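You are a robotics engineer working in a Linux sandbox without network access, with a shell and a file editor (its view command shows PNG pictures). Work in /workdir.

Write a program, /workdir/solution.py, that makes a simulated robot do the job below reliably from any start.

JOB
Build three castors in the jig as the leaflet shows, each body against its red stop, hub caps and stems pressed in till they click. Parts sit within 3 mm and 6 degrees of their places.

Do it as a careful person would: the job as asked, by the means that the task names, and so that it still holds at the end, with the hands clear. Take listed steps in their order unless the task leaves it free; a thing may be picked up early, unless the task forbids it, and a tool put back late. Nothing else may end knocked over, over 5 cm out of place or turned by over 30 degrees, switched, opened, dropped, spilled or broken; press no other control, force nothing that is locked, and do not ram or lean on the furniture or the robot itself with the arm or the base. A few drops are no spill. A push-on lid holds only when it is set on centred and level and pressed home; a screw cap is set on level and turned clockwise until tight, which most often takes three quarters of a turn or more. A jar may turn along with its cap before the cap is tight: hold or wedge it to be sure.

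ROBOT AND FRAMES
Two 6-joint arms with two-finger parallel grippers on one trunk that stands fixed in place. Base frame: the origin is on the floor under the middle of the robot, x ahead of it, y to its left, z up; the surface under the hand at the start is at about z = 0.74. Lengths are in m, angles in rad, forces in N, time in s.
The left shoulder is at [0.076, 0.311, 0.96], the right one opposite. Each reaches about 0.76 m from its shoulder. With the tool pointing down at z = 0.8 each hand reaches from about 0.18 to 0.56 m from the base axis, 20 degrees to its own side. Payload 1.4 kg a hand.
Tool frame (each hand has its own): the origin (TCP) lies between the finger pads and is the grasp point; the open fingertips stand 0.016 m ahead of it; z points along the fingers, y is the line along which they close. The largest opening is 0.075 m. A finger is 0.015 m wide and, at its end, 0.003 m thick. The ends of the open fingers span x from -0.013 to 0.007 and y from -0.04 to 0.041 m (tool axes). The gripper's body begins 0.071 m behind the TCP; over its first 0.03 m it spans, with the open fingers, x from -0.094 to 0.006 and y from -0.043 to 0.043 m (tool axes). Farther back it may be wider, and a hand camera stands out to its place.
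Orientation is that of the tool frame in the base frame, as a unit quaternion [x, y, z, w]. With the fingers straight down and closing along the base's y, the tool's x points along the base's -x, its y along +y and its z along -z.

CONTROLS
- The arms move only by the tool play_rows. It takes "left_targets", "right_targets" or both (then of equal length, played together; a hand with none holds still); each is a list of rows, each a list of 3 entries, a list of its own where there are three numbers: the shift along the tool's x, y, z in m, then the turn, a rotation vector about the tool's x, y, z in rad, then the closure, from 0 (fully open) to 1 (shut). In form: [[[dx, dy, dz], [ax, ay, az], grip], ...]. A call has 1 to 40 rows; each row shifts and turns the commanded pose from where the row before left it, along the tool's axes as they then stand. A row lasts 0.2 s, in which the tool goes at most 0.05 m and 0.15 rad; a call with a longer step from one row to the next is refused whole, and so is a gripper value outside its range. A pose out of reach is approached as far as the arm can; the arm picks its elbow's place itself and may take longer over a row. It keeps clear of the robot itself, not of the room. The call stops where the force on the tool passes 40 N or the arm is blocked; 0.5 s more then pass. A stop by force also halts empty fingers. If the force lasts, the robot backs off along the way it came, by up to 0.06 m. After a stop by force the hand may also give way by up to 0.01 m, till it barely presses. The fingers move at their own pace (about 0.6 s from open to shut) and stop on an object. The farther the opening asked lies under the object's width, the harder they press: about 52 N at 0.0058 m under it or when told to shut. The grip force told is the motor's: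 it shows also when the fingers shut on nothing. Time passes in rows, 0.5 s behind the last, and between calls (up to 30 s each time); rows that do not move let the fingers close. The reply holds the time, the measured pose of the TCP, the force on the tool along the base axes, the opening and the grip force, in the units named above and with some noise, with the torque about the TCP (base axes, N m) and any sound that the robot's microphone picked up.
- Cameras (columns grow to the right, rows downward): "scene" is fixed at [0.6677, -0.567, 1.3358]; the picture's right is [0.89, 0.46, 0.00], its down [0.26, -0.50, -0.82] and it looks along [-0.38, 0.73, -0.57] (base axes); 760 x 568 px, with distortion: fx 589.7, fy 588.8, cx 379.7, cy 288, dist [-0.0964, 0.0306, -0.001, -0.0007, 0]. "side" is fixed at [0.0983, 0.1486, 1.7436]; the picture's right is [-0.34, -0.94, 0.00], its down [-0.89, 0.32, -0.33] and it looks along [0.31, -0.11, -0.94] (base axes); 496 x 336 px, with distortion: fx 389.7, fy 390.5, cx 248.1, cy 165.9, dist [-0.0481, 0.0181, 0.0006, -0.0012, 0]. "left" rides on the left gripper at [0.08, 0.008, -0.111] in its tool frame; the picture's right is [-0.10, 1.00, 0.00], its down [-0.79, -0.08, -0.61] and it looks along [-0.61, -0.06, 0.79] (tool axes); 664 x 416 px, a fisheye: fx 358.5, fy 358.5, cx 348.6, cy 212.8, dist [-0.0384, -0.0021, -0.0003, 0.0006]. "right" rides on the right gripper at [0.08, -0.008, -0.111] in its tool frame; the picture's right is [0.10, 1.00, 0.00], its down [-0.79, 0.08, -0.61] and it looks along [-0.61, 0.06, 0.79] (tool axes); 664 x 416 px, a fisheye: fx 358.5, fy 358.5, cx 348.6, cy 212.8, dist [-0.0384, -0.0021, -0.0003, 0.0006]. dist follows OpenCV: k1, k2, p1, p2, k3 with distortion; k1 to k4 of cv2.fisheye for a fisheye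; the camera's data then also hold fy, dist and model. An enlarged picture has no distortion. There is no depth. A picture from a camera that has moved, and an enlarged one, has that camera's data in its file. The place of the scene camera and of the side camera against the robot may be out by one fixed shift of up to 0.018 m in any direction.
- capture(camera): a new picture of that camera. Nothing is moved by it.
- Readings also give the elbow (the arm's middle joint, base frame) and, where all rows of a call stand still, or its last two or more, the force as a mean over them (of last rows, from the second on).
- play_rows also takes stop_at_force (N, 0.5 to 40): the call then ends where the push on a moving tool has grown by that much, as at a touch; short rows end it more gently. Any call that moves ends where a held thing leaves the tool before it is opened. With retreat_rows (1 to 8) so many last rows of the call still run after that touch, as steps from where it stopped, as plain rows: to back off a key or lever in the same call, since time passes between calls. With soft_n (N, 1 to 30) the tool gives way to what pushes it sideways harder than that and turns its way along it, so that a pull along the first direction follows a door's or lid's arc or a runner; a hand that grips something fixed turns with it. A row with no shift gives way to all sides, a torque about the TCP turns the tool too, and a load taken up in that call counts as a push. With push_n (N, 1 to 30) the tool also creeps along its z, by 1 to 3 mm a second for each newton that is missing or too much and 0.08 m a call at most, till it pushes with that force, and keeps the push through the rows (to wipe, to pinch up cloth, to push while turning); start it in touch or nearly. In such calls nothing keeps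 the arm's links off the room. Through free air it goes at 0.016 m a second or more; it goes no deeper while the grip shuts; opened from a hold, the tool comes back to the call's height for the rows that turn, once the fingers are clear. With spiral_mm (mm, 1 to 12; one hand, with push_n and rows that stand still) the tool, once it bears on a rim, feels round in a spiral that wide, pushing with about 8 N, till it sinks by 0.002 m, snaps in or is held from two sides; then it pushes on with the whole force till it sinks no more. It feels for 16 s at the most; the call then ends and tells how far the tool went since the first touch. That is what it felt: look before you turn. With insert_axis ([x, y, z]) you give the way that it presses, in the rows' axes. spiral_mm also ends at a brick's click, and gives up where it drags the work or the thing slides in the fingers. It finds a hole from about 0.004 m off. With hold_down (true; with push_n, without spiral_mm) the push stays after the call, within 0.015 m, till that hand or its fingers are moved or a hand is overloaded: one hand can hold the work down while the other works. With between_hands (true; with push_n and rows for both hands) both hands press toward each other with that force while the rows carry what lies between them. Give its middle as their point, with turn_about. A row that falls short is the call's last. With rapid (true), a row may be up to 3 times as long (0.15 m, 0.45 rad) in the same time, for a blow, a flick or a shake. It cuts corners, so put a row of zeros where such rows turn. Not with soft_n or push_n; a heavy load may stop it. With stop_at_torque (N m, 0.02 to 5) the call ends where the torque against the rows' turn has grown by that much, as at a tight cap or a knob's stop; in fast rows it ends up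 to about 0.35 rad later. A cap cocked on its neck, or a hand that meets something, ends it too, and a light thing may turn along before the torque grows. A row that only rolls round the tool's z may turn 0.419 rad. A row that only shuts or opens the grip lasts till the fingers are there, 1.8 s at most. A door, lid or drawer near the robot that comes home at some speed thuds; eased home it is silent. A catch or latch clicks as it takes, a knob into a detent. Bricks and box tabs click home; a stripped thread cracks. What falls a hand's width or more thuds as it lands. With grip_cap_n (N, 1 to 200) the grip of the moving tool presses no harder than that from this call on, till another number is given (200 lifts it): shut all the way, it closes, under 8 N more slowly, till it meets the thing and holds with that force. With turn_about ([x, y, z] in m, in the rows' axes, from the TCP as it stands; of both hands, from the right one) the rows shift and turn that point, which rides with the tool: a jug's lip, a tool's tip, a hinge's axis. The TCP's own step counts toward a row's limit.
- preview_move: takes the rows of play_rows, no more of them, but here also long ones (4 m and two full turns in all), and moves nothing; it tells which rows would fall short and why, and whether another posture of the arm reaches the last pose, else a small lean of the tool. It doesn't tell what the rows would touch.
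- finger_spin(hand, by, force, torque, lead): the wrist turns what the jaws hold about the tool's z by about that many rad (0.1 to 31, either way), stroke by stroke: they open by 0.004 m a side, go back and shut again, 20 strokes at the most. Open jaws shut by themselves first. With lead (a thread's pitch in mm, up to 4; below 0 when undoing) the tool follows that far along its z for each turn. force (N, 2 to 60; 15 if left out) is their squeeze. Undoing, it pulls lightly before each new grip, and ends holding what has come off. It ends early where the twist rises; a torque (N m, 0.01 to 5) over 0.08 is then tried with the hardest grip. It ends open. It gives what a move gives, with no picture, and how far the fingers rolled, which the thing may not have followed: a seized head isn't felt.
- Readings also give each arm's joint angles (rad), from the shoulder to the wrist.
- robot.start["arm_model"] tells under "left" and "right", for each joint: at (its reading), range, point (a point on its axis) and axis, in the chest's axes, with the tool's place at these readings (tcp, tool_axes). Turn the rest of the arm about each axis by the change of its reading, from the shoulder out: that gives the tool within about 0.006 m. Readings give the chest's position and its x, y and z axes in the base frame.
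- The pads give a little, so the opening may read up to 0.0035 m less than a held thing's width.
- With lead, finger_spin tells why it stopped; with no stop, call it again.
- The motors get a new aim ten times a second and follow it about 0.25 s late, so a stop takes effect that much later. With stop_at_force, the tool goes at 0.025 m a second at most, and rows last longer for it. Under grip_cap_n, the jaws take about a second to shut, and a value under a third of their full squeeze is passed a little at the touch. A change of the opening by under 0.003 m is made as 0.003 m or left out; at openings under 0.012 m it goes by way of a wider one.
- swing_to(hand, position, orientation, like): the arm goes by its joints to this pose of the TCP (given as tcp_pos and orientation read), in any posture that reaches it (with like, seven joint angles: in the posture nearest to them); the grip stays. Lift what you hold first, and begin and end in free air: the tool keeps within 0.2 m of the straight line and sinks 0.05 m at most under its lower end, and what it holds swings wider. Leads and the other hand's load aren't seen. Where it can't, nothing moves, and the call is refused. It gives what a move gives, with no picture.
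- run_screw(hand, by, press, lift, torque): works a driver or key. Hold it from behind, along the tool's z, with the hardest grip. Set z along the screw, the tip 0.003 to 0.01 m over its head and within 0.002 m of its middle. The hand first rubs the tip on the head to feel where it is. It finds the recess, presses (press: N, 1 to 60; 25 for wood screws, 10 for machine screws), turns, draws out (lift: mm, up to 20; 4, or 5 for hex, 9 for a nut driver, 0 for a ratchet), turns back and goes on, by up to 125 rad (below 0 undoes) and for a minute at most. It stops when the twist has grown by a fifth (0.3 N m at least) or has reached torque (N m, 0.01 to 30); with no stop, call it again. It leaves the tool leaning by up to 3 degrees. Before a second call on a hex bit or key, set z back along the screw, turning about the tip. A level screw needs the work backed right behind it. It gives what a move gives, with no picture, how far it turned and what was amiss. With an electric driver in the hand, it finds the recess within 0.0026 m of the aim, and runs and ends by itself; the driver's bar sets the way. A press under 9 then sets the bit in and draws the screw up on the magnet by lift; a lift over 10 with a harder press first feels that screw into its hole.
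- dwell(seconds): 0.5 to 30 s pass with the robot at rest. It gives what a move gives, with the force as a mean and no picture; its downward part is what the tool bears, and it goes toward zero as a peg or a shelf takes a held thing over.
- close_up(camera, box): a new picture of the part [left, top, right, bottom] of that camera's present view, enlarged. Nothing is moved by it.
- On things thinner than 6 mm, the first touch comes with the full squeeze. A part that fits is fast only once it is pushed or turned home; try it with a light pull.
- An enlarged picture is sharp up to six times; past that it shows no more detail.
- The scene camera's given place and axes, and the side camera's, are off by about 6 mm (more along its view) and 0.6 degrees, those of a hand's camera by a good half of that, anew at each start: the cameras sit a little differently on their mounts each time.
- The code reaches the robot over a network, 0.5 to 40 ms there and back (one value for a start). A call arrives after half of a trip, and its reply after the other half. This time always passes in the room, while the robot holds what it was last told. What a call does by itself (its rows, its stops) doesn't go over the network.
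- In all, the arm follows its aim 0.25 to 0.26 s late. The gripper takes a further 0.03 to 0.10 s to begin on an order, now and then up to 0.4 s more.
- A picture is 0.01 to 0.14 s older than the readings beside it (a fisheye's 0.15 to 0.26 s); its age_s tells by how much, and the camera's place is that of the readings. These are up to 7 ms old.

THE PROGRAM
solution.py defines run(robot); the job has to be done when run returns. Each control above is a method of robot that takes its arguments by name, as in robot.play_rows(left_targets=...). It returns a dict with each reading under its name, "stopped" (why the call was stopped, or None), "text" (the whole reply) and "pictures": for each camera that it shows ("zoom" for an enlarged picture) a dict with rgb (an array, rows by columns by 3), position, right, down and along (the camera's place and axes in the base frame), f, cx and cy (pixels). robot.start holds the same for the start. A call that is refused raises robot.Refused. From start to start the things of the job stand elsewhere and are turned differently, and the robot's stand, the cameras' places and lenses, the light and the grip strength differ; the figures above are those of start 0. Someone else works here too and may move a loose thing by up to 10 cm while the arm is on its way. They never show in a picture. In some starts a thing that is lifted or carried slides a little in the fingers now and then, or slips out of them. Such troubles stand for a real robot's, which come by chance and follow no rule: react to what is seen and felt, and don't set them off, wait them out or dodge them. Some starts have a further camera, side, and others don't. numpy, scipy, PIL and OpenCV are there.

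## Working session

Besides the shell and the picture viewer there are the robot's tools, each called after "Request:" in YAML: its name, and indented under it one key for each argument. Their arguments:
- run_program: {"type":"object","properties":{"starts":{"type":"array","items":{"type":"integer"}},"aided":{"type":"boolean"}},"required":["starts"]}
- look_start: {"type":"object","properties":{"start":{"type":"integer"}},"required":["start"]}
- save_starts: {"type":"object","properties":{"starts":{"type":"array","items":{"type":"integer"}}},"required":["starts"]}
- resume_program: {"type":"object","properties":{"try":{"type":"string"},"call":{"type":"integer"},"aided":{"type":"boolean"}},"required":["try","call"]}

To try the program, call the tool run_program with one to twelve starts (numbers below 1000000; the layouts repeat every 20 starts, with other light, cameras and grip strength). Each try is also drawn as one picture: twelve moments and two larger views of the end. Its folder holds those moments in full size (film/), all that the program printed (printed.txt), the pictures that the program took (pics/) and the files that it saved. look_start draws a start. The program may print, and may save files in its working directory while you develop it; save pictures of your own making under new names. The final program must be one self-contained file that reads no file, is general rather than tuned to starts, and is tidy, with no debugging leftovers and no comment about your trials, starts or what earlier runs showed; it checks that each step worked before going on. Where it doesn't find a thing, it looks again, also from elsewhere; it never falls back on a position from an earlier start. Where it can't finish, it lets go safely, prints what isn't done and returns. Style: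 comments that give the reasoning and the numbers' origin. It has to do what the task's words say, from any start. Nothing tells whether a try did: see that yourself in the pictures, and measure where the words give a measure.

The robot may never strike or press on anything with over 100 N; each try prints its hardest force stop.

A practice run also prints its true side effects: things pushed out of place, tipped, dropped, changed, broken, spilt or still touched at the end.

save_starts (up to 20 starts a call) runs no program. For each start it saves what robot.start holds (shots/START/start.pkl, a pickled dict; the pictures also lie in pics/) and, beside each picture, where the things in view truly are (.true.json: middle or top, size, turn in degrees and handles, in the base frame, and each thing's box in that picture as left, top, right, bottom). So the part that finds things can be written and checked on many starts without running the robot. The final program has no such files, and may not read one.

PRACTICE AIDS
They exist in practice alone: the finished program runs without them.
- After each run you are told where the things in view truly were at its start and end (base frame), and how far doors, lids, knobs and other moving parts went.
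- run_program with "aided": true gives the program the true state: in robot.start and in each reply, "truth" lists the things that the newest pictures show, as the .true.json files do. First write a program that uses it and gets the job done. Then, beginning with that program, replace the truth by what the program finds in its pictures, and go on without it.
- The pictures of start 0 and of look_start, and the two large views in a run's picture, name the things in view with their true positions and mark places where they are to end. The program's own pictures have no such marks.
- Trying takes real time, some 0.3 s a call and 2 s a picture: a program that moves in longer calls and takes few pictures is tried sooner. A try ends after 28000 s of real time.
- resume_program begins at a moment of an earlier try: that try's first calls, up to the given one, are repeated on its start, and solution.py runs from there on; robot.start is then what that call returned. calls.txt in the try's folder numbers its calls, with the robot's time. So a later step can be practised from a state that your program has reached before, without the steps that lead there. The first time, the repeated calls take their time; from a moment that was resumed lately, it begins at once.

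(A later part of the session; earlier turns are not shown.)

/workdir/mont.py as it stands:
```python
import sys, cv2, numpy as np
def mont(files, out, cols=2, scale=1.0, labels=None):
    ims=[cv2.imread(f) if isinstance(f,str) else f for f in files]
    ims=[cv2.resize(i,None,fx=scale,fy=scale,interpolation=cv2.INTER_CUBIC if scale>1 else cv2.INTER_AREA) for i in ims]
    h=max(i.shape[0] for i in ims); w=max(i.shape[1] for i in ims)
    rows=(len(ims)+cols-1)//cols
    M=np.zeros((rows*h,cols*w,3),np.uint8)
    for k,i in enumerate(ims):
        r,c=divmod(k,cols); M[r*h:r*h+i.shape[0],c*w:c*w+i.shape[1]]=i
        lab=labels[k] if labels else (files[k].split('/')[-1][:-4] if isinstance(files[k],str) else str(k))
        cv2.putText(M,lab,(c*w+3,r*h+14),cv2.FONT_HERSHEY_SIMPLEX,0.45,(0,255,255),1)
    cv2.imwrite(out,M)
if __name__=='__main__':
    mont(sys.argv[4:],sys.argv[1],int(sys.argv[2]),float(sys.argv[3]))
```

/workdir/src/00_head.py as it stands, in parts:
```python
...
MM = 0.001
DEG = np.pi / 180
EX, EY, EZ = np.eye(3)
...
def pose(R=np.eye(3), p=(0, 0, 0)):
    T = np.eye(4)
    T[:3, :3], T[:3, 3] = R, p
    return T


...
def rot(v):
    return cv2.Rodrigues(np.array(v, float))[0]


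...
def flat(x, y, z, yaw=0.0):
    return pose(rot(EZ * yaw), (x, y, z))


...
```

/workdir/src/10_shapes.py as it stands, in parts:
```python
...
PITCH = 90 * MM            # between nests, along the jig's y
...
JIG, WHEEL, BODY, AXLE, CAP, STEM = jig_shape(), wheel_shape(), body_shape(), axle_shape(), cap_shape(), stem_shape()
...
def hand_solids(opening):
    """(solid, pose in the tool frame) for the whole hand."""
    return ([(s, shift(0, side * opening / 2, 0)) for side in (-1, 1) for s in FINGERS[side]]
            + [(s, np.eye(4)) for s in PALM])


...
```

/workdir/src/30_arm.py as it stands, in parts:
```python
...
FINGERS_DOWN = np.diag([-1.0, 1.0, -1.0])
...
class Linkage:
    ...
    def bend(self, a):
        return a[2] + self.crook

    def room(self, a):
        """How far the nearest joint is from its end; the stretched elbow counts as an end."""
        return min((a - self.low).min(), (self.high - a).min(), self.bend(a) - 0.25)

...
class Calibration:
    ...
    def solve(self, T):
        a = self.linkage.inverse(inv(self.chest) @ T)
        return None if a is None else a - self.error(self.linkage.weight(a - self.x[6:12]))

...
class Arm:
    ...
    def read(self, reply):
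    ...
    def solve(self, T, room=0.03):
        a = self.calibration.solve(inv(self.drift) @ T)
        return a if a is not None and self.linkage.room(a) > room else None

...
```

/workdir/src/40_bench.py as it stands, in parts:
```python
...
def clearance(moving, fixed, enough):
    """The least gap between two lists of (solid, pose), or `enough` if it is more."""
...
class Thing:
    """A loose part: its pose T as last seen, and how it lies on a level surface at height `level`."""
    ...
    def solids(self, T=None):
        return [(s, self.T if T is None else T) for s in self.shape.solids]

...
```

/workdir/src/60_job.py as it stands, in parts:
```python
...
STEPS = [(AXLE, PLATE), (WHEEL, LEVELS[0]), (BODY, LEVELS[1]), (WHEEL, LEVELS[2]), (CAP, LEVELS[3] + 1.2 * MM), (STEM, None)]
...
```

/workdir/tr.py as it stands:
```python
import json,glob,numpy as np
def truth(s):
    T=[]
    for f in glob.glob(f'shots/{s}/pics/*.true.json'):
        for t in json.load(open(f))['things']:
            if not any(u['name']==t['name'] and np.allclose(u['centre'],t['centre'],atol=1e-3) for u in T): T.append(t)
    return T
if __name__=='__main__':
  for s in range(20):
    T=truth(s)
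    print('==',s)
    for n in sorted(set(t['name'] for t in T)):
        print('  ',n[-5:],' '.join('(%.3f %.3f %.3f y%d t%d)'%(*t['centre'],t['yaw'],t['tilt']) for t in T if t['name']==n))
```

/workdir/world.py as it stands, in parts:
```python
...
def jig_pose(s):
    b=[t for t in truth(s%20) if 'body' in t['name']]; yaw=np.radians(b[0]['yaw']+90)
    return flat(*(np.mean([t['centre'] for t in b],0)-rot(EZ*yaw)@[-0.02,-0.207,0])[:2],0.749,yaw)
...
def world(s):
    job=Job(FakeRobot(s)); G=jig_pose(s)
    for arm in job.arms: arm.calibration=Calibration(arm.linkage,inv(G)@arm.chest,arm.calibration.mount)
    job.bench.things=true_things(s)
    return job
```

```bash
cd /workdir && cat src/60_job.py dev/hooks.py dev/x1.py build.sh replay.py ed.py world.py
```

```text
# ---------------------------------------------------------------- the job

# The leaflet's order, and the height at which each part ends over the board.
LEVELS = np.cumsum([NEST_FLOOR, WHEEL_HEIGHT, BODY_HEIGHT, WHEEL_HEIGHT])
AXLE_TIP = PLATE + AXLE_LENGTH
STEPS = [(AXLE, PLATE), (WHEEL, LEVELS[0]), (BODY, LEVELS[1]), (WHEEL, LEVELS[2]), (CAP, LEVELS[3] + 1.2 * MM), (STEM, None)]


class Job:
    def __init__(self, robot):
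        self.robot = robot
        self.arms = [Arm(robot, side) for side in ('left', 'right')]
        self.bench = Bench(self.arms)
        self.hands = Hands(self.bench)
        self.castors = [[], [], []]

    # -- getting to know the place

    def locate_jig(self):
        """A first guess of the jig's place from whichever camera shows it best."""
        pictures = [Picture(data) for data in self.robot.start['pictures'].values()]
        fits = [(find_jig(p, p.read_pose), p) for p in pictures]
        fit, picture = max(fits, key=lambda f: f[0].share**2 * f[0].count)
        if fit.share < 0.5:
            raise Trouble('the jig is not to be seen')
        T = picture.read_pose @ fit.T
        jig = flat(*T[:2, 3], TABLE_Z + BOARD, heading(T[:3, 0]))
        for arm in self.arms:
            arm.calibration = Calibration(arm.linkage, inv(jig) @ arm.chest, arm.calibration.mount)

    def viewpoint(self, arm, target, distance, azimuth=0.0, slant=15 * DEG):
        """Angles from which the target shows in the clear band over the fingertips, about as wished."""
        sight = np.array([-np.sin(20 * DEG), 0, np.cos(20 * DEG)])
        obstacles = self.bench.obstacles(arm, others=False)
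        options = []
        for turn, tilt in itertools.product(np.arange(-120, 121, 15) * DEG, np.arange(-30, 51, 8) * DEG):
            R = rot(EZ * turn) @ rot(-EY * tilt) @ FINGERS_DOWN
            tool = pose(R, target - R @ (sight * distance + arm.calibration.mount[:3, 3]))
            a = arm.solve(tool, 0.15)
            if a is not None:
                options.append((wrap(turn - azimuth)**2 + 6 * (tilt + 20 * DEG - slant)**2, a, tool))
        for cost, a, tool in sorted(options, key=lambda o: o[0]):
            if tool[2, 3] > 0.11 and clearance(self.bench.hand(arm, tool, WIDEST), obstacles, 0.025) >= 0.025:
                return cost, a
        return np.inf, None

    def calibrate(self, arm):
        """Finds the camera's place on the hand by the fingers, and the arm's errors by the jig."""
        self.hands.use(arm)
        calibration, own = arm.calibration, np.sign(arm.linkage.foot[1])
        for target in ((-0.03, 0, 0), (-0.06, own * 0.08, 0), (-0.1, own * 0.15, 0)):
            a = self.viewpoint(arm, np.array(target), 0.30, slant=25 * DEG)[1]
            if a is None:
                continue
            self.bench.travel(arm, a, WIDEST)
            view = View(self.bench, arm)
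            view.pictures.append(view.take(apply(view.camera @ inv(calibration.mount), OPEN_FINGERS.samples[:, :3])))
            mount = calibration.mount
            fingers = Fit(view.pictures, OPEN_FINGERS, inv(mount), adjoint(mount) @ spread(3.5 * MM, 0.3 * DEG))
            jig = find_jig(view.pictures[0], view.pictures[0].read_pose, view.cover(jig=False))
            note('fingers', view, fingers, gap(mount, inv(fingers.T)) * 1e3)  # DEV
            note('jig', view, jig)  # DEV
            if fingers.share > 0.5 and jig.share > 0.55:
                back = adjoint(fingers.T)
                calibration.sightings.clear()
                calibration.set_mount(inv(fingers.T), back @ (fingers.cov + spread(0.2 * MM, 0.1 * DEG)**2) @ back.T)
                view.anchor(jig, learn=True)
                return
        raise Trouble(f'the {arm.side} camera does not show the jig')

    def survey(self):
        self.views = []
        for arm, spots in zip(self.arms[::-1], (((-110, -300, 30, 15), (60, -300, -20, 25), (-40, -170, 0, 10)),
                                                ((-110, -60, -30, 10), (90, -40, 20, 30), (90, 210, -20, 20), (-100, 210, 20, 5)))):
            self.calibrate(arm)
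            for x, y, azimuth, slant in spots:
                a = self.viewpoint(arm, np.array([x, y, 0]) * MM, 0.28, azimuth * DEG, slant * DEG)[1]
                if a is not None:
                    self.bench.travel(arm, a, 0.0)
                    self.views.append(View(self.bench, arm))

    # -- building

    def seat(self, nest):
        """The seat for the next part of this castor."""
        castor = self.castors[nest]
        shape, level = STEPS[len(castor)]
        y = (nest - 1) * PITCH
        if shape is STEM:
            T = castor[2].place() @ pose(rot(EY * np.pi / 2), SOCKET + EX * (STEM_PIN - STEM_LENGTH))
            return Seat(T, T[:3, 2], STEM_PIN, 1.5 * MM, EZ * STEM_LENGTH, click=True)
        if shape is AXLE:
            return Seat(flat(0, y, level), -EZ, NEST_FLOOR - PLATE, 1.5 * MM)
        # The first wheel is let go with the fingertips just over the ring, and sinks the last 2.5 mm.
        seat = Seat(flat(0, y, level), -EZ, AXLE_TIP - level, (2 if shape is WHEEL else 1.4) * MM, let_go=2.5 * MM * (len(castor) == 1), click=shape is CAP, turn=-4 * DEG * (shape is BODY))
        seat.target[:2] = apply(castor[0].T, EZ * AXLE_LENGTH)[:2]
        return seat

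    def fit_part(self, thing, nest, way):
        bench, hands, castor = self.bench, self.hands, self.castors[nest]
        _, arm, take, tool = way
        hands.pick(arm, thing, take)
        seat = self.seat(nest)
        hands.hover(arm, tool, -seat.direction * (seat.depth - seat.let_go + 25 * MM) + EZ * 12 * MM * (thing.shape is STEM))
        view = View(bench, arm)
        view.add(hands.surroundings(arm, seat))
        hands.look_at_held(arm, view)
        if castor and thing.shape is not STEM:
            bearer = castor[0]
            view.resting(bearer, 0.6 * MM, 2 * DEG)
            note('bearer', bearer.T[:3, 3] * 1e3, heading(bearer.T[:3, 0]) / DEG)  # DEV
            seat = self.seat(nest)
        hands.enter(arm, seat, tool)
        if seat.depth > 10 * MM:
            hands.slide_home(arm, seat)
        if seat.click:
            hands.press(arm, seat)
        hands.let_go(arm, -seat.direction * 12 * MM * (thing.shape is STEM))
        if thing.shape is STEM:
            thing.rest(seat.T @ inv(CRADLED), CRADLED.copy())
        else:
            thing.rest(seat.T, UPRIGHT)
        view = View(bench, arm)
        view.add(corners(thing.solids() + [t for c in castor for t in c.solids()]))
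        fit = view.fit(thing, thing.T, spread(1.2 * MM, [1.5 * DEG, 1.5 * DEG, 3 * DEG]))
        note('SEATED', thing.shape.name, gap(seat.T, fit.seen)[:3] * 1e3, gap(seat.T, fit.seen)[3:] / DEG)  # DEV
        view.resting(thing, 0.7 * MM, 3 * DEG)
        thing.nest = nest
        castor.append(thing)
        for part in castor[:3:2]:
            view.resting(part, 0.6 * MM, 2 * DEG)

    def places(self, thing, lie):
        """Free spots on the strip of board in front of the jig, which both arms reach."""
        others = [t for t in self.bench.loose() if t is not thing]
        spots = [np.array([x, y, 0]) * MM for y in (-40, -80, 0, 40, -120, 80) for x in (-125, -150, -100)]
        yaws = [0.0] if lie is UPRIGHT and thing.shape is not BODY else np.array([0, -1, 1, -2, 2, -3, 3, -4, 4, -5, 5, 6]) * 30 * DEG
        for spot in spots:
            for yaw in yaws:
                place = flat(*spot, yaw) @ shift(-30 * MM * (lie is AXLE_LYING), 0, 0)
                if clearance(thing.solids(place @ lie), [s for t in others for s in t.solids()], 0.03) >= 0.03:
                    yield place

    def set_down(self, thing, way, place, lie):
        bench, hands = self.bench, self.hands
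        _, arm, take, tool = way
        hands.pick(arm, thing, take)
        hands.hover(arm, tool, EZ * 25 * MM)
        view = View(bench, arm)
        view.add(corners(thing.solids(arm.tool() @ arm.grasp)))
        hands.look_at_held(arm, view)
        tool = hands.bringing(arm, tool, place @ lie)
        above = moved(tool, EZ * 10 * MM)
        arm.follow(arm.line(arm.tool(), above) + arm.line(above, moved(tool, -EZ * 2.5 * MM)), 4 * MM, free=False)
        note('set down', (arm.tool()[2, 3] - tool[2, 3]) * 1e3, arm.load(tool[:3, 3]))  # DEV
        hands.let_go(arm)
        thing.rest(place, lie)

    def bring(self, thing, nest):
        hands = self.hands
        for _ in range(3):
            takes, goal = hands.takes(thing, thing.T), self.seat(nest).release()
            way = hands.transfer(thing, takes, goal)
            note('direct', thing.shape.name, thing.T[:3, 3] * 1e3, way and (way[0], way[1].side))  # DEV
            if way is not None and way[0] < 6:
                return self.fit_part(thing, nest, way)
            for place in self.places(thing, UPRIGHT):
                first = hands.transfer(thing, takes, place, BEND_TO_TAKE)
                if first is not None and hands.transfer(thing, hands.takes(thing, place), goal) is not None:
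                    self.set_down(thing, first, place, UPRIGHT)
                    break
            else:
                raise Trouble('out of reach')

import pickle, time, traceback, os
np.set_printoptions(suppress=True, linewidth=200, precision=2)
LOG=[]; REC=[]; NPIC=[0]; OUT=os.environ.get('NOTE_DIR','.')
def say(*a):
    LOG.append('%3d '%len(REC)+' '.join(('%.2f'%x if isinstance(x,(float,np.floating)) else str(x)) for x in a))
def note(what,*a):
    if a and isinstance(a[0],View):
        view,fit=a[:2]; pic=fit.pictures[-1]; NPIC[0]+=1; name='o%03d_%s'%(NPIC[0],fit.shape.name)
        d=gap(fit.guess,fit.T)
        say('  ',what,name,'n',fit.count,'share',fit.share,'moved',d[:3]*1e3,d[3:]/DEG,*a[2:])
        FITS.append(dict(name=name,what=what,pics=[p.index for p in fit.pictures],guess=fit.guess,root=fit.root,T=fit.T,camera=view.camera,share=fit.share,
                         cover=[(SOLIDS.index(s) if s in SOLIDS else -1,T) for s,T in fit.cover]))
    else: say(what,*a)
FITS=[]
SOLIDS=[s for sh in (JIG,WHEEL,BODY,AXLE,CAP,STEM) for s in sh.solids]+JIG.rings+FINGERS[-1]+FINGERS[1]+PALM
_pi=Picture.__init__
def _init(self,data):
    _pi(self,data); self.index=data.get('index')
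Picture.__init__=_init
class Recorder:
    def __init__(self,robot): self._r=robot; self.start=robot.start; self.Refused=robot.Refused
    def __getattr__(self,name):
        def call(**kw):
            r=getattr(self._r,name)(**kw)
            for p in (r.get('pictures') or {}).values(): p['index']=len(REC)+1
            q={k:v for k,v in r.items() if k not in('pictures',)}
            q['pictures']={c:{k:v for k,v in p.items() if k!='rgb'} for c,p in (r.get('pictures') or {}).items()}
            REC.append((name,kw,q))
            if r.get('stopped'): say('STOPPED',r['stopped'])
            for line in r['text'].split('\n'):
                if ':' not in line or not line.startswith(('left','right','time','chest')):
                    if name not in('capture','close_up') and line.strip(): say('TEXT',line[:200])
            return r
        return call
def finish(robot):
    open(OUT+'/log.txt','w').write('\n'.join(LOG)+'\n')
    pickle.dump(dict(start=robot.start,rec=REC,fits=FITS),open(OUT+'/rec.pkl','wb'))
def wrapped(main):
    def run(robot):
        r=Recorder(robot); t0=time.process_time()
        try: main(r)
        except Exception:
            say(traceback.format_exc()); print(traceback.format_exc()[-900:])
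        say('cpu',time.process_time()-t0); finish(robot)
    return run
class Reached(BaseException): pass
class Replay:
    """Serves the first calls from an earlier try's record, then hands over to the live robot."""
    def __init__(self,folder,upto=None,live=None,stop=False):
        import glob,json
        d=pickle.load(open(folder+'/rec.pkl','rb')); self.start=d['start']; self.rec=d['rec'][:upto]; self.i=0; self.live=live; self.stop=stop
        self.Refused=live.Refused if live is not None else RuntimeError
        self.files=iter(d.get('files') or sorted(f for f in glob.glob(folder+'/pics/*.png') if not f.split('/')[-1].startswith('000')))
    def __getattr__(self,name):
        def call(**kw):
            if self.i>=len(self.rec):
                if self.live is None: raise Reached()
                return getattr(self.live,name)(**kw)
            n,k,q=self.rec[self.i]; self.i+=1
            assert n==name,('replay',self.i,n,name)
            q=dict(q); q['pictures']={c:dict(p,file=f,rgb=cv2.imread(f)[:,:,::-1].copy()) for (c,p),f in zip(q['pictures'].items(),self.files)}
            return q
        return call
def main(robot):
    job=Job(robot); job.locate_jig(); B=job.bench
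    for a in job.arms: a.get_in_step(); say(a.side,'lag',(a.aim-a.angles)*1e3)
    O=np.array([0.4704,0.1449,0.749])
    def add(shape,x,y,lie=UPRIGHT):
        t=Thing(shape,flat(x*MM,y*MM,0),lie); B.things.append(t); return t
    ax=[add(AXLE,-164,-140),add(AXLE,-163,-292),add(AXLE,58,-298)]
    wh=[add(WHEEL,x,y) for x in(-120,-40,40) for y in(190,270)]
    bo=[add(BODY,x+10,-200) for x in(-110,-20,70)]
    ca=[add(CAP,130,y) for y in(45,-15,-75)]
    st=[add(STEM,99,y,CRADLED) for y in(151,206,261)]
    job.hands.park(job.arms[0]); job.survey()
    for a in job.arms: say(a.side,'bias',a.bias*1e3,'cal',a.calibration.x*1e3)
    for t in (ax[0],wh[0],bo[0],wh[2],ca[0],st[0]): job.bring(t,1)
run=wrapped(main)
#!/bin/sh
# build.sh [experiment]  |  build.sh final
if [ "$1" = final ]; then cat src/*.py | grep -v '# DEV$' > solution.py
else cat src/*.py dev/hooks.py dev/$1.py > solution.py; fi
python3 -m py_compile solution.py
"""replay.py run [upto]: runs solution.py offline on a try's record"""
import sys,os
os.environ['NOTE_DIR']='/workdir/tmp'
exec(compile(open('/workdir/solution.py').read(),'solution.py','exec'))
r=Recorder(Replay(sys.argv[1],int(sys.argv[2]) if len(sys.argv)>2 else None))
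try: main(r)
except Reached: say('end of record')
except Exception: say(traceback.format_exc())
finish(r)
def edit(f,*pairs):
    s=open(f).read()
    for a,b in zip(pairs[::2],pairs[1::2]):
        assert s.count(a)==1,(s.count(a),a)
        s=s.replace(a,b)
    open(f,'w').write(s)
def between(f,a,b,new):
    s=open(f).read(); i=s.index(a); j=s.index(b,i) if b else len(s)
    open(f,'w').write(s[:i]+new+s[j:])
exec(open('/workdir/lib.py').read())
from tr import truth
class FakeRobot:
    def __init__(s,n): s.start=pickle.load(open(f'/workdir/shots/{n}/start.pkl','rb'))
def jig_pose(s):
    b=[t for t in truth(s%20) if 'body' in t['name']]; yaw=np.radians(b[0]['yaw']+90)
    return flat(*(np.mean([t['centre'] for t in b],0)-rot(EZ*yaw)@[-0.02,-0.207,0])[:2],0.749,yaw)
def true_things(s):
    G=jig_pose(s); out=[]
    for t in truth(s%20):
        p=apply(inv(G),t['centre']); yaw=np.radians(t['yaw'])-heading(G[:3,0])
        if 'axle' in t['name']:
            if t['tilt']>20: out.append(Thing(AXLE,flat(*p[:2],-BOARD,yaw+(np.pi/2 if np.sin(yaw+np.pi/2)<0 else -np.pi/2))@shift(-0.0313,0,0),AXLE_LYING))
            else: out.append(Thing(AXLE,flat(*p[:2],0 if p[2]>0.027 else -BOARD)))
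        if 'wheel' in t['name']: out.append(Thing(WHEEL,flat(*p[:2],0 if p[2]>0.004 else -BOARD)))
        if 'body' in t['name']: out.append(Thing(BODY,flat(p[0]+0.01,p[1]+0.007,0)))
    out+=[Thing(CAP,flat(0.13,y*MM,0)) for y in(45,-15,-75)]+[Thing(STEM,flat(0.099,y*MM,0),CRADLED) for y in(151,206,261)]
    return out
def world(s):
    job=Job(FakeRobot(s)); G=jig_pose(s)
    for arm in job.arms: arm.calibration=Calibration(arm.linkage,inv(G)@arm.chest,arm.calibration.mount)
    job.bench.things=true_things(s)
    return job
```

```bash
cd /workdir && ls runs/018_start0 runs/018_start0/film && ls runs/018_start0/pics | tail -30 && grep -v ' jig o' runs/018_start0/log.txt | tail -50 && sed -n 205,235p runs/018_start0/calls.txt | cut -c1-160
```

```text
runs/018_start0:
calls.txt
film
film.png
log.txt
pics
printed.txt
rec.pkl
solution.py

runs/018_start0/film:
00_0s.png
01_19s.png
02_49s.png
03_66s.png
04_93s.png
05_111s.png
06_143s.png
07_175s.png
08_218s.png
09_258s.png
10_321s.png
11_363s.png
216_zoom.json
216_zoom.png
221_left.json
221_left.png
222_zoom.json
222_zoom.png
225_zoom.json
225_zoom.png
227_zoom.json
227_zoom.png
229_zoom.json
229_zoom.png
231_zoom.json
231_zoom.png
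233_zoom.json
233_zoom.png
238_zoom.json
238_zoom.png
242_zoom.json
242_zoom.png
247_zoom.json
247_zoom.png
251_zoom.json
251_zoom.png
253_zoom.json
253_zoom.png
274_left.json
274_left.png
275_zoom.json
275_zoom.png
184    fit o156_stem n 93 share 0.70 moved [ 0.39 -1.77 -0.31] [ 0.93  0.25 -0.04]
184 pick miss [-0.51 -0.6  -0.55] [0.41 0.39 0.77]
186 shut 0.01 52.50
190    held o159_stem n 92 share 0.28 moved [-1.73 -0.2   0.62] [ 0.13  1.36 -0.03]
190    held o160_stem n 98 share 0.67 moved [-3.78  0.36  2.97] [ 0.98 -0.78  0.58]
192    held o162_stem n 63 share 0.81 moved [-0.16 -0.03 -0.4 ] [-0.06  0.11  0.  ]
192 line up ahead 5.19 miss [0.02 1.96 1.93] askew 0.65
194    held o164_stem n 63 share 0.80 moved [-0.05  0.02 -0.13] [ 0.03  0.02 -0.01]
194 line up ahead 4.58 miss [-0.   -0.35  0.78] askew 1.13
196    held o166_stem n 63 share 0.81 moved [-0.05  0.   -0.18] [ 0.03  0.01 -0.  ]
196 line up ahead 4.47 miss [-0.02 -1.61  1.11] askew 1.49
198    held o168_stem n 63 share 0.80 moved [ 0.08 -0.01  0.22] [0.05 0.01 0.  ]
198 line up ahead 3.72 miss [-0.02 -1.46  1.09] askew 1.77
200    held o170_stem n 61 share 0.79 moved [ 0.   -0.01 -0.01] [-0.22  0.01  0.  ]
200 line up ahead 1.95 miss [0.01 0.62 0.48] askew 0.20
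201 tried [ 0.  0. -0.] 0 2.86 [ 2.24  0.07 -3.19]
202 tried [ 0.  0. -0.] 1.50 2.01 [ 4.24 -0.09 -3.39]
203 tried [ 0.  0. -0.] 3 1.38 [ 5.73 -0.08 -3.18]
204    held o172_stem n 61 share 0.84 moved [-0.06 -0.01 -0.17] [-0.1  -0.06  0.  ]
204 blocked at [ 2.01 -0.87 -1.27]
208    held o174_stem n 60 share 0.81 moved [ 0.04 -0.03  0.1 ] [-0.08 -0.01  0.01]
208 line up ahead 3.34 miss [0.   0.11 0.61] askew 0.17
209 tried [-0.   -0.08 -0.8 ] 0 1.41 [ 2.82 -0.02 -3.67]
210 tried [-0.   -0.08 -0.8 ] 1.50 0.79 [ 4.95 -0.23 -3.88]
211 tried [-0.   -0.08 -0.8 ] 3 1.23 [ 6.03 -0.13 -3.35]
212    held o176_stem n 61 share 0.78 moved [ 0.05  0.02 -0.16] [-0.16 -0.97 -0.  ]
212 blocked at [ 2.17 -0.91 -1.31]
216    held o178_stem n 62 share 0.82 moved [ 0.11 -0.03  0.25] [0.2  0.03 0.01]
216 line up ahead 2.19 miss [0.01 1.12 0.14] askew 0.04
218    held o180_stem n 61 share 0.80 moved [-0.1   0.   -0.21] [-0.13  0.03 -0.  ]
218 line up ahead 4.58 miss [ 0.01  0.61 -0.09] askew 0.31
219 tried [0.   0.08 0.8 ] 0 5.92 [ 0.86  0.1  -1.73]
220 home -0.69 [ 1.43 -0.12 -2.55]
222 press 3 [ 3.29  0.01 -0.65] [-4.5, 0.5, 0.0] [1.39 0.45 0.45] -1.71
223 press 6 [ 6.39  0.01 -0.44] [-8.7, 2.2, -0.5] [2.57 0.29 0.97] -2.69
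224 press 9 [ 9.47 -0.06 -0.33] [-10.8, 0.8, -0.1] [3.77 0.55 1.58] -3.64
225 press 12 [12.68 -0.08 -0.39] [-13.3, 0.1, 0.2] [4.57 0.36 2.05] -4.97
226 press 15 [ 1.22 -0.08  3.49] [1.8, 0.3, -2.6] [95.31 -9.92 61.15] 83.46
227 press 18 [0.7  0.14 3.9 ] [0.2, -0.4, -2.6] [113.25 -12.3   80.59] 99.39
228 press 21 [ 1.32 -0.01  1.91] [0.5, -1.2, -3.8] [131.72 -14.48 106.22] 115.87
229 press 24 [ 1.69 -0.02  2.28] [-0.2, 0.6, -3.0] [145.94 -12.75 125.78] 128.18
230 press 27 [1.41 0.02 2.81] [0.3, -0.4, -4.4] [159.54 -10.32 148.38] 139.59
231 press 30 [1.4  0.09 3.15] [1.0, -0.6, -3.5] [171.39  -7.07 171.55] 149.13
232 press 33 [ 1.33 -0.04  3.45] [0.0, 0.4, -3.8] [183.61  -2.5  196.84] 158.64
238    fit o183_stem n 197 share 0.23 moved [ 1.04 -1.87 -1.63] [-0.29  2.72 -0.01]
238 SEATED stem [ 1.04 -1.87 -1.63] [-0.29  2.72 -0.01]
238    fit o184_stem n 195 share 0.21 moved [ 0.3  -1.88 -1.99] [ 0.08 -0.15 -0.01]
238    fit o185_axle n 0 share 0.00 moved [0. 0. 0.] [0. 0. 0.]
238    fit o186_body n 104 share 0.18 moved [0.82 4.25 0.13] [ 0.38 -0.04 -5.72]
238 cpu 12.07
205 308.0 s play_rows
206 310.1 s play_rows
207 313.2 s play_rows
208 313.2 s close_up
209 318.4 s play_rows
210 319.7 s play_rows
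211 321.0 s play_rows
212 321.0 s close_up
213 322.0 s play_rows
214 324.1 s play_rows
215 326.6 s play_rows
216 326.6 s close_up
217 329.8 s play_rows
218 329.8 s close_up
219 335.5 s play_rows
220 337.9 s play_rows
221 338.8 s play_rows
222 340.1 s play_rows
223 341.4 s play_rows
224 342.7 s play_rows
225 344.0 s play_rows
226 345.3 s play_rows
227 346.6 s play_rows
228 348.0 s play_rows
229 349.3 s play_rows
230 350.6 s play_rows
231 351.9 s play_rows
232 353.2 s play_rows
233 356.6 s play_rows
234 357.5 s play_rows
235 358.8 s play_rows
```

View /workdir/start0/pics/000_scene.png

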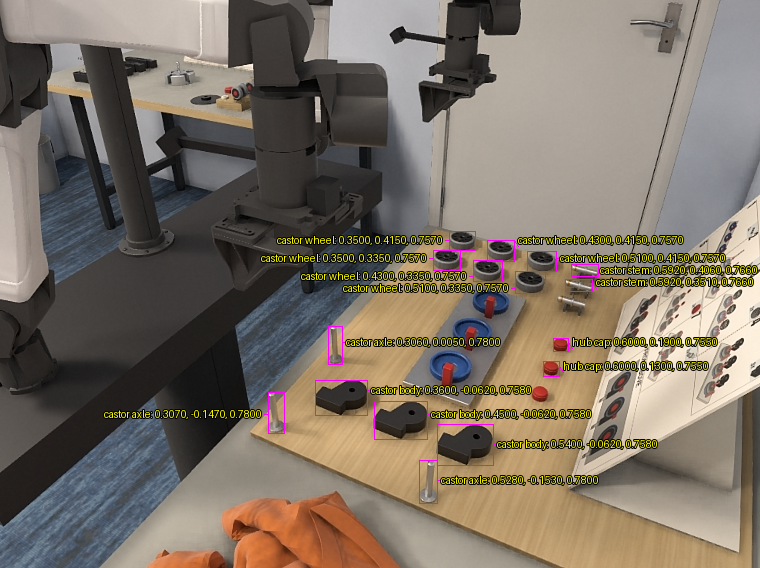

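View /workdir/runs/018_start0/pics/253_zoom.png

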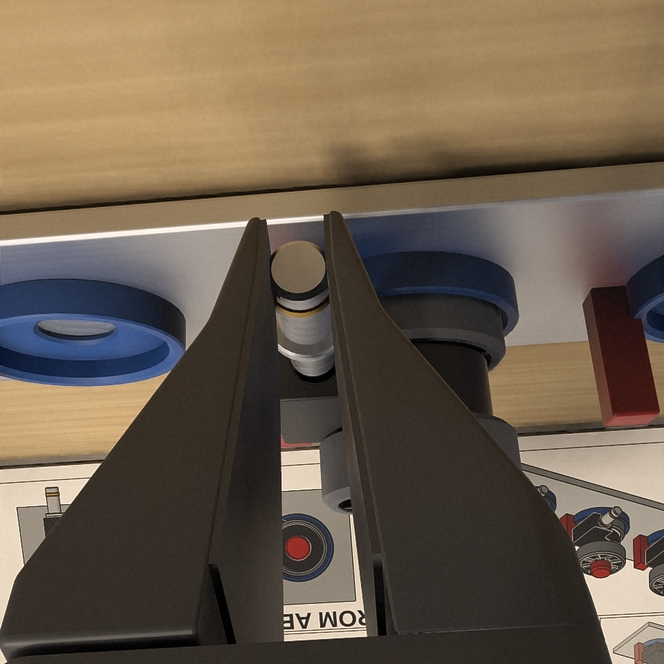

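```bash
cd /workdir && cat ov.py lib.py plan.py | head -120
```

```text
"""ov.py run cols size fitnumber[:picindex]... -> tmp/ov.png"""
exec(open('/workdir/lib.py').read())
SOLIDS=[s for sh in (JIG,WHEEL,BODY,AXLE,CAP,STEM) for s in sh.solids]+JIG.rings+FINGERS[-1]+FINGERS[1]+PALM
SH={s.name:s for s in (JIG,WHEEL,BODY,AXLE,CAP,STEM,OPEN_FINGERS)}
def load(run):
    d=pickle.load(open(run+'/rec.pkl','rb'))
    files=sorted(f for f in glob.glob(run+'/pics/*.png') if not f.split('/')[-1].startswith('000'))
    idx=[p['index'] for n,kw,q in d['rec'] for p in q['pictures'].values()]
    files=[p['file'] for n,kw,q in d['rec'] for p in q['pictures'].values() if 'file' in p]+files
    assert len(files)==len(idx),(len(files),len(idx))
    d['file']=dict(zip(idx,files)); d['fit']={int(f['name'][1:].split('_')[0]):f for f in d['fits']}
    return d
def cover_of(f): return [(SOLIDS[i],T) for i,T in f['cover'] if i>=0]
def shape_of(f): return SH[f['name'].split('_')[1]]
def refit(d,k): f=d['fit'][k]; return Fit([loadpic(d['file'][i]) for i in f['pics']],shape_of(f),f['guess'],f['root'],cover_of(f))
if __name__=='__main__':
    d=load(sys.argv[1]); ims=[]; labs=[]; size=int(sys.argv[3])
    for a in sys.argv[4:]:
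        raw=a.endswith('r'); a=a.rstrip('r'); k,*p=a.split(':'); f=d['fit'][int(k)]
        pic=loadpic(d['file'][f['pics'][int(p[0]) if p else -1]])
        im=overlay(pic,[] if raw else [(shape_of(f),f['T'],cover_of(f))],size/max(pic.rgb.shape[:2]))
        ims.append(im); labs.append('%s %.2f'%(f['name'],f['share']))
    mont(ims,'tmp/ov.png',int(sys.argv[2]),1,labs)
import glob,pickle,json,time,sys
for _f in sorted(glob.glob('/workdir/src/*.py')): exec(compile(open(_f).read(),_f,'exec'))
from mont import mont
np.set_printoptions(suppress=True,linewidth=200,precision=3)
def overlay(pic,items,scale=1):
    im=cv2.resize(np.clip(pic.rgb[:,:,::-1],0,255).astype(np.uint8),None,fx=scale,fy=scale,interpolation=cv2.INTER_CUBIC)
    for shape,T,cover in items:
        P,u,n,k,g=visible_edges(pic,shape,T,cover)
        if len(P)==0: continue
        o,m=edge_candidates(pic,u,n,k,2.5); b=Fit.agreement(o,m,1.0)
        for p,q in zip(u,b): cv2.circle(im,(int(((p[0]+.5)*scale-.5)*16),int(((p[1]+.5)*scale-.5)*16)),12,(0,255,0) if q>.4 else (255,0,255),-1,cv2.LINE_AA,4)
    return im
def loadpic(path):
    d=json.load(open(path[:-4]+'.json')); d['rgb']=cv2.imread(path)[:,:,::-1].copy(); return Picture(d)
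def wire(im,pic,solid,T,col=(0,255,255),scale=1):
    for p in pic.project(apply(T,solid.points)): cv2.circle(im,(int(p[0]*scale),int(p[1]*scale)),1,col,-1)
exec(open('/workdir/world.py').read())
def note(*a): pass
def desc(w):
    if w is None: return '   --   '
    c,arm,a,b=w; L=arm.linkage
    return '%s%.1f(%.1f,%.1f)'%(arm.side[0],c,L.bend(arm.solve(a)),L.bend(arm.solve(b)))
for s in map(int,sys.argv[1:]):
    job=world(s); H=job.hands; print('==',s,(jig_pose(s)[:2,3]*1e3).round())
    for shape,_ in STEPS:
        t0=time.time(); line=[]
        for nest in (0,1,2):
            free=[t for t in job.bench.things if t.shape is shape and t.nest is None]; seat=job.seat(nest)
            W=[(H.transfer(t,H.takes(t,t.T),seat.release()),t) for t in free[:3]]
            line.append(' '.join(desc(w) for w,_ in W))
            t=min(W,key=lambda w:w[0][0] if w[0] else 99)[1]
            t.rest(seat.T@inv(CRADLED),CRADLED.copy()) if shape is STEM else t.rest(seat.T,UPRIGHT); t.nest=nest; job.castors[nest].append(t)
        print('  %-5s'%shape.name,' | '.join(line),' %.0fs'%(time.time()-t0))
```

```bash
cd /workdir && cat > v2.py <<'E'
exec(open('/workdir/world.py').read())
def note(*a): pass
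def vice(tilt,y):
    R=rot(-EZ*np.pi/2)@rot(-EY*tilt)@FINGERS_DOWN
    return pose(R,np.array([-15,-23+y,39])*MM-R@np.array([11.5,0,12])*MM)
for s in (0,1,2,5,8,14):
    job=world(s); B=job.bench; B.things=[]
    for nest in range(3):
        for shape,level in STEPS[:5]: B.things.append(Thing(shape,flat(0,(nest-1)*PITCH,level)))
    print('==',s,(jig_pose(s)[:2,3]*1e3).round())
    if s==0:
      for tilt in range(-4,25,4):
        T=vice(tilt*DEG,0); out=[]
        for op in (0.075,0.057):
            hand=[(s_,T@P) for s_,P in hand_solids(op)]
            out+=[clearance(hand,[i for t in B.things if abs(t.T[1,3]-y)<.01 and t.shape is not BODY for i in t.solids()],0.02)*1e3 for y in(0,-PITCH,PITCH)]
        print(tilt,np.array(out))
    for arm in job.arms:
      for nest in range(3):
        r=[]
        for tilt in (4,12):
            a=arm.solve(vice(tilt*DEG,(nest-1)*90),0.0)
            r.append('--' if a is None else 'room %.2f bend %.2f j5 %.0f j6 %.0f'%(arm.linkage.room(a),arm.linkage.bend(a),a[4]/DEG,a[5]/DEG))
        print(' ',arm.side,nest,r)
E
python3 v2.py
```

```text
== 0 [470. 145.]
-4 [ 8.254  3.357 20.     6.157 -0.499 20.   ]
0 [ 9.016  5.176 20.     5.403  1.78  20.   ]
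4 [ 7.885  7.028 20.     4.208  3.865 20.   ]
8 [ 7.403  9.836 20.     3.825  6.487 20.   ]
12 [ 5.675 11.546 20.     2.141  8.263 20.   ]
16 [ 5.041 13.141 20.     1.348 10.201 20.   ]
20 [ 4.765 15.738 20.     0.049 12.525 20.   ]
24 [ 3.421 17.788 20.    -1.094 15.059 20.   ]
  left 0 ['room 0.42 bend 0.67 j5 -3 j6 -52', 'room 0.60 bend 0.88 j5 -10 j6 -54']
  left 1 ['room 0.62 bend 1.11 j5 -3 j6 -61', 'room 0.72 bend 1.22 j5 -11 j6 -63']
  left 2 ['room 0.71 bend 1.34 j5 -4 j6 -72', 'room 0.75 bend 1.39 j5 -12 j6 -75']
  right 0 ['--', '--']
  right 1 ['--', '--']
  right 2 ['--', '--']
== 1 [470. 145.]
  left 0 ['room 0.42 bend 0.67 j5 -3 j6 -52', 'room 0.60 bend 0.88 j5 -10 j6 -54']
  left 1 ['room 0.62 bend 1.11 j5 -3 j6 -61', 'room 0.72 bend 1.21 j5 -11 j6 -63']
  left 2 ['room 0.71 bend 1.34 j5 -4 j6 -72', 'room 0.75 bend 1.39 j5 -12 j6 -75']
  right 0 ['--', '--']
  right 1 ['--', '--']
  right 2 ['--', '--']
== 2 [399. 216.]
  left 0 ['room 0.77 bend 1.43 j5 -3 j6 -53', 'room 0.88 bend 1.53 j5 -10 j6 -56']
  left 1 ['room 0.85 bend 1.67 j5 -4 j6 -65', 'room 0.86 bend 1.73 j5 -11 j6 -69']
  left 2 ['room 0.67 bend 1.80 j5 -4 j6 -79', 'room 0.60 bend 1.81 j5 -12 j6 -84']
  right 0 ['--', '--']
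  right 1 ['--', '--']
  right 2 ['--', '--']
== 5 [434. 251.]
  left 0 ['room 0.73 bend 1.37 j5 -3 j6 -60', 'room 0.82 bend 1.46 j5 -11 j6 -63']
  left 1 ['room 0.80 bend 1.57 j5 -4 j6 -72', 'room 0.74 bend 1.61 j5 -12 j6 -76']
  left 2 ['room 0.56 bend 1.65 j5 -4 j6 -86', 'room 0.49 bend 1.65 j5 -12 j6 -90']
  right 0 ['--', '--']
  right 1 ['--', '--']
  right 2 ['--', '--']
== 8 [434. 110.]
  left 0 ['room 0.45 bend 0.72 j5 -3 j6 -46', 'room 0.64 bend 0.94 j5 -9 j6 -48']
  left 1 ['room 0.66 bend 1.19 j5 -3 j6 -54', 'room 0.78 bend 1.32 j5 -10 j6 -57']
  left 2 ['room 0.77 bend 1.47 j5 -4 j6 -65', 'room 0.84 bend 1.54 j5 -11 j6 -68']
  right 0 ['--', '--']
  right 1 ['--', '--']
  right 2 ['--', '--']
== 14 [430. 135.]
  left 0 ['--', 'room 0.28 bend 0.53 j5 -3 j6 -14']
  left 1 ['room 0.63 bend 1.05 j5 -1 j6 -16', 'room 0.86 bend 1.28 j5 -4 j6 -17']
  left 2 ['room 0.86 bend 1.58 j5 -1 j6 -20', 'room 1.04 bend 1.75 j5 -4 j6 -21']
  right 0 ['--', '--']
  right 1 ['--', '--']
  right 2 ['--', '--']
```

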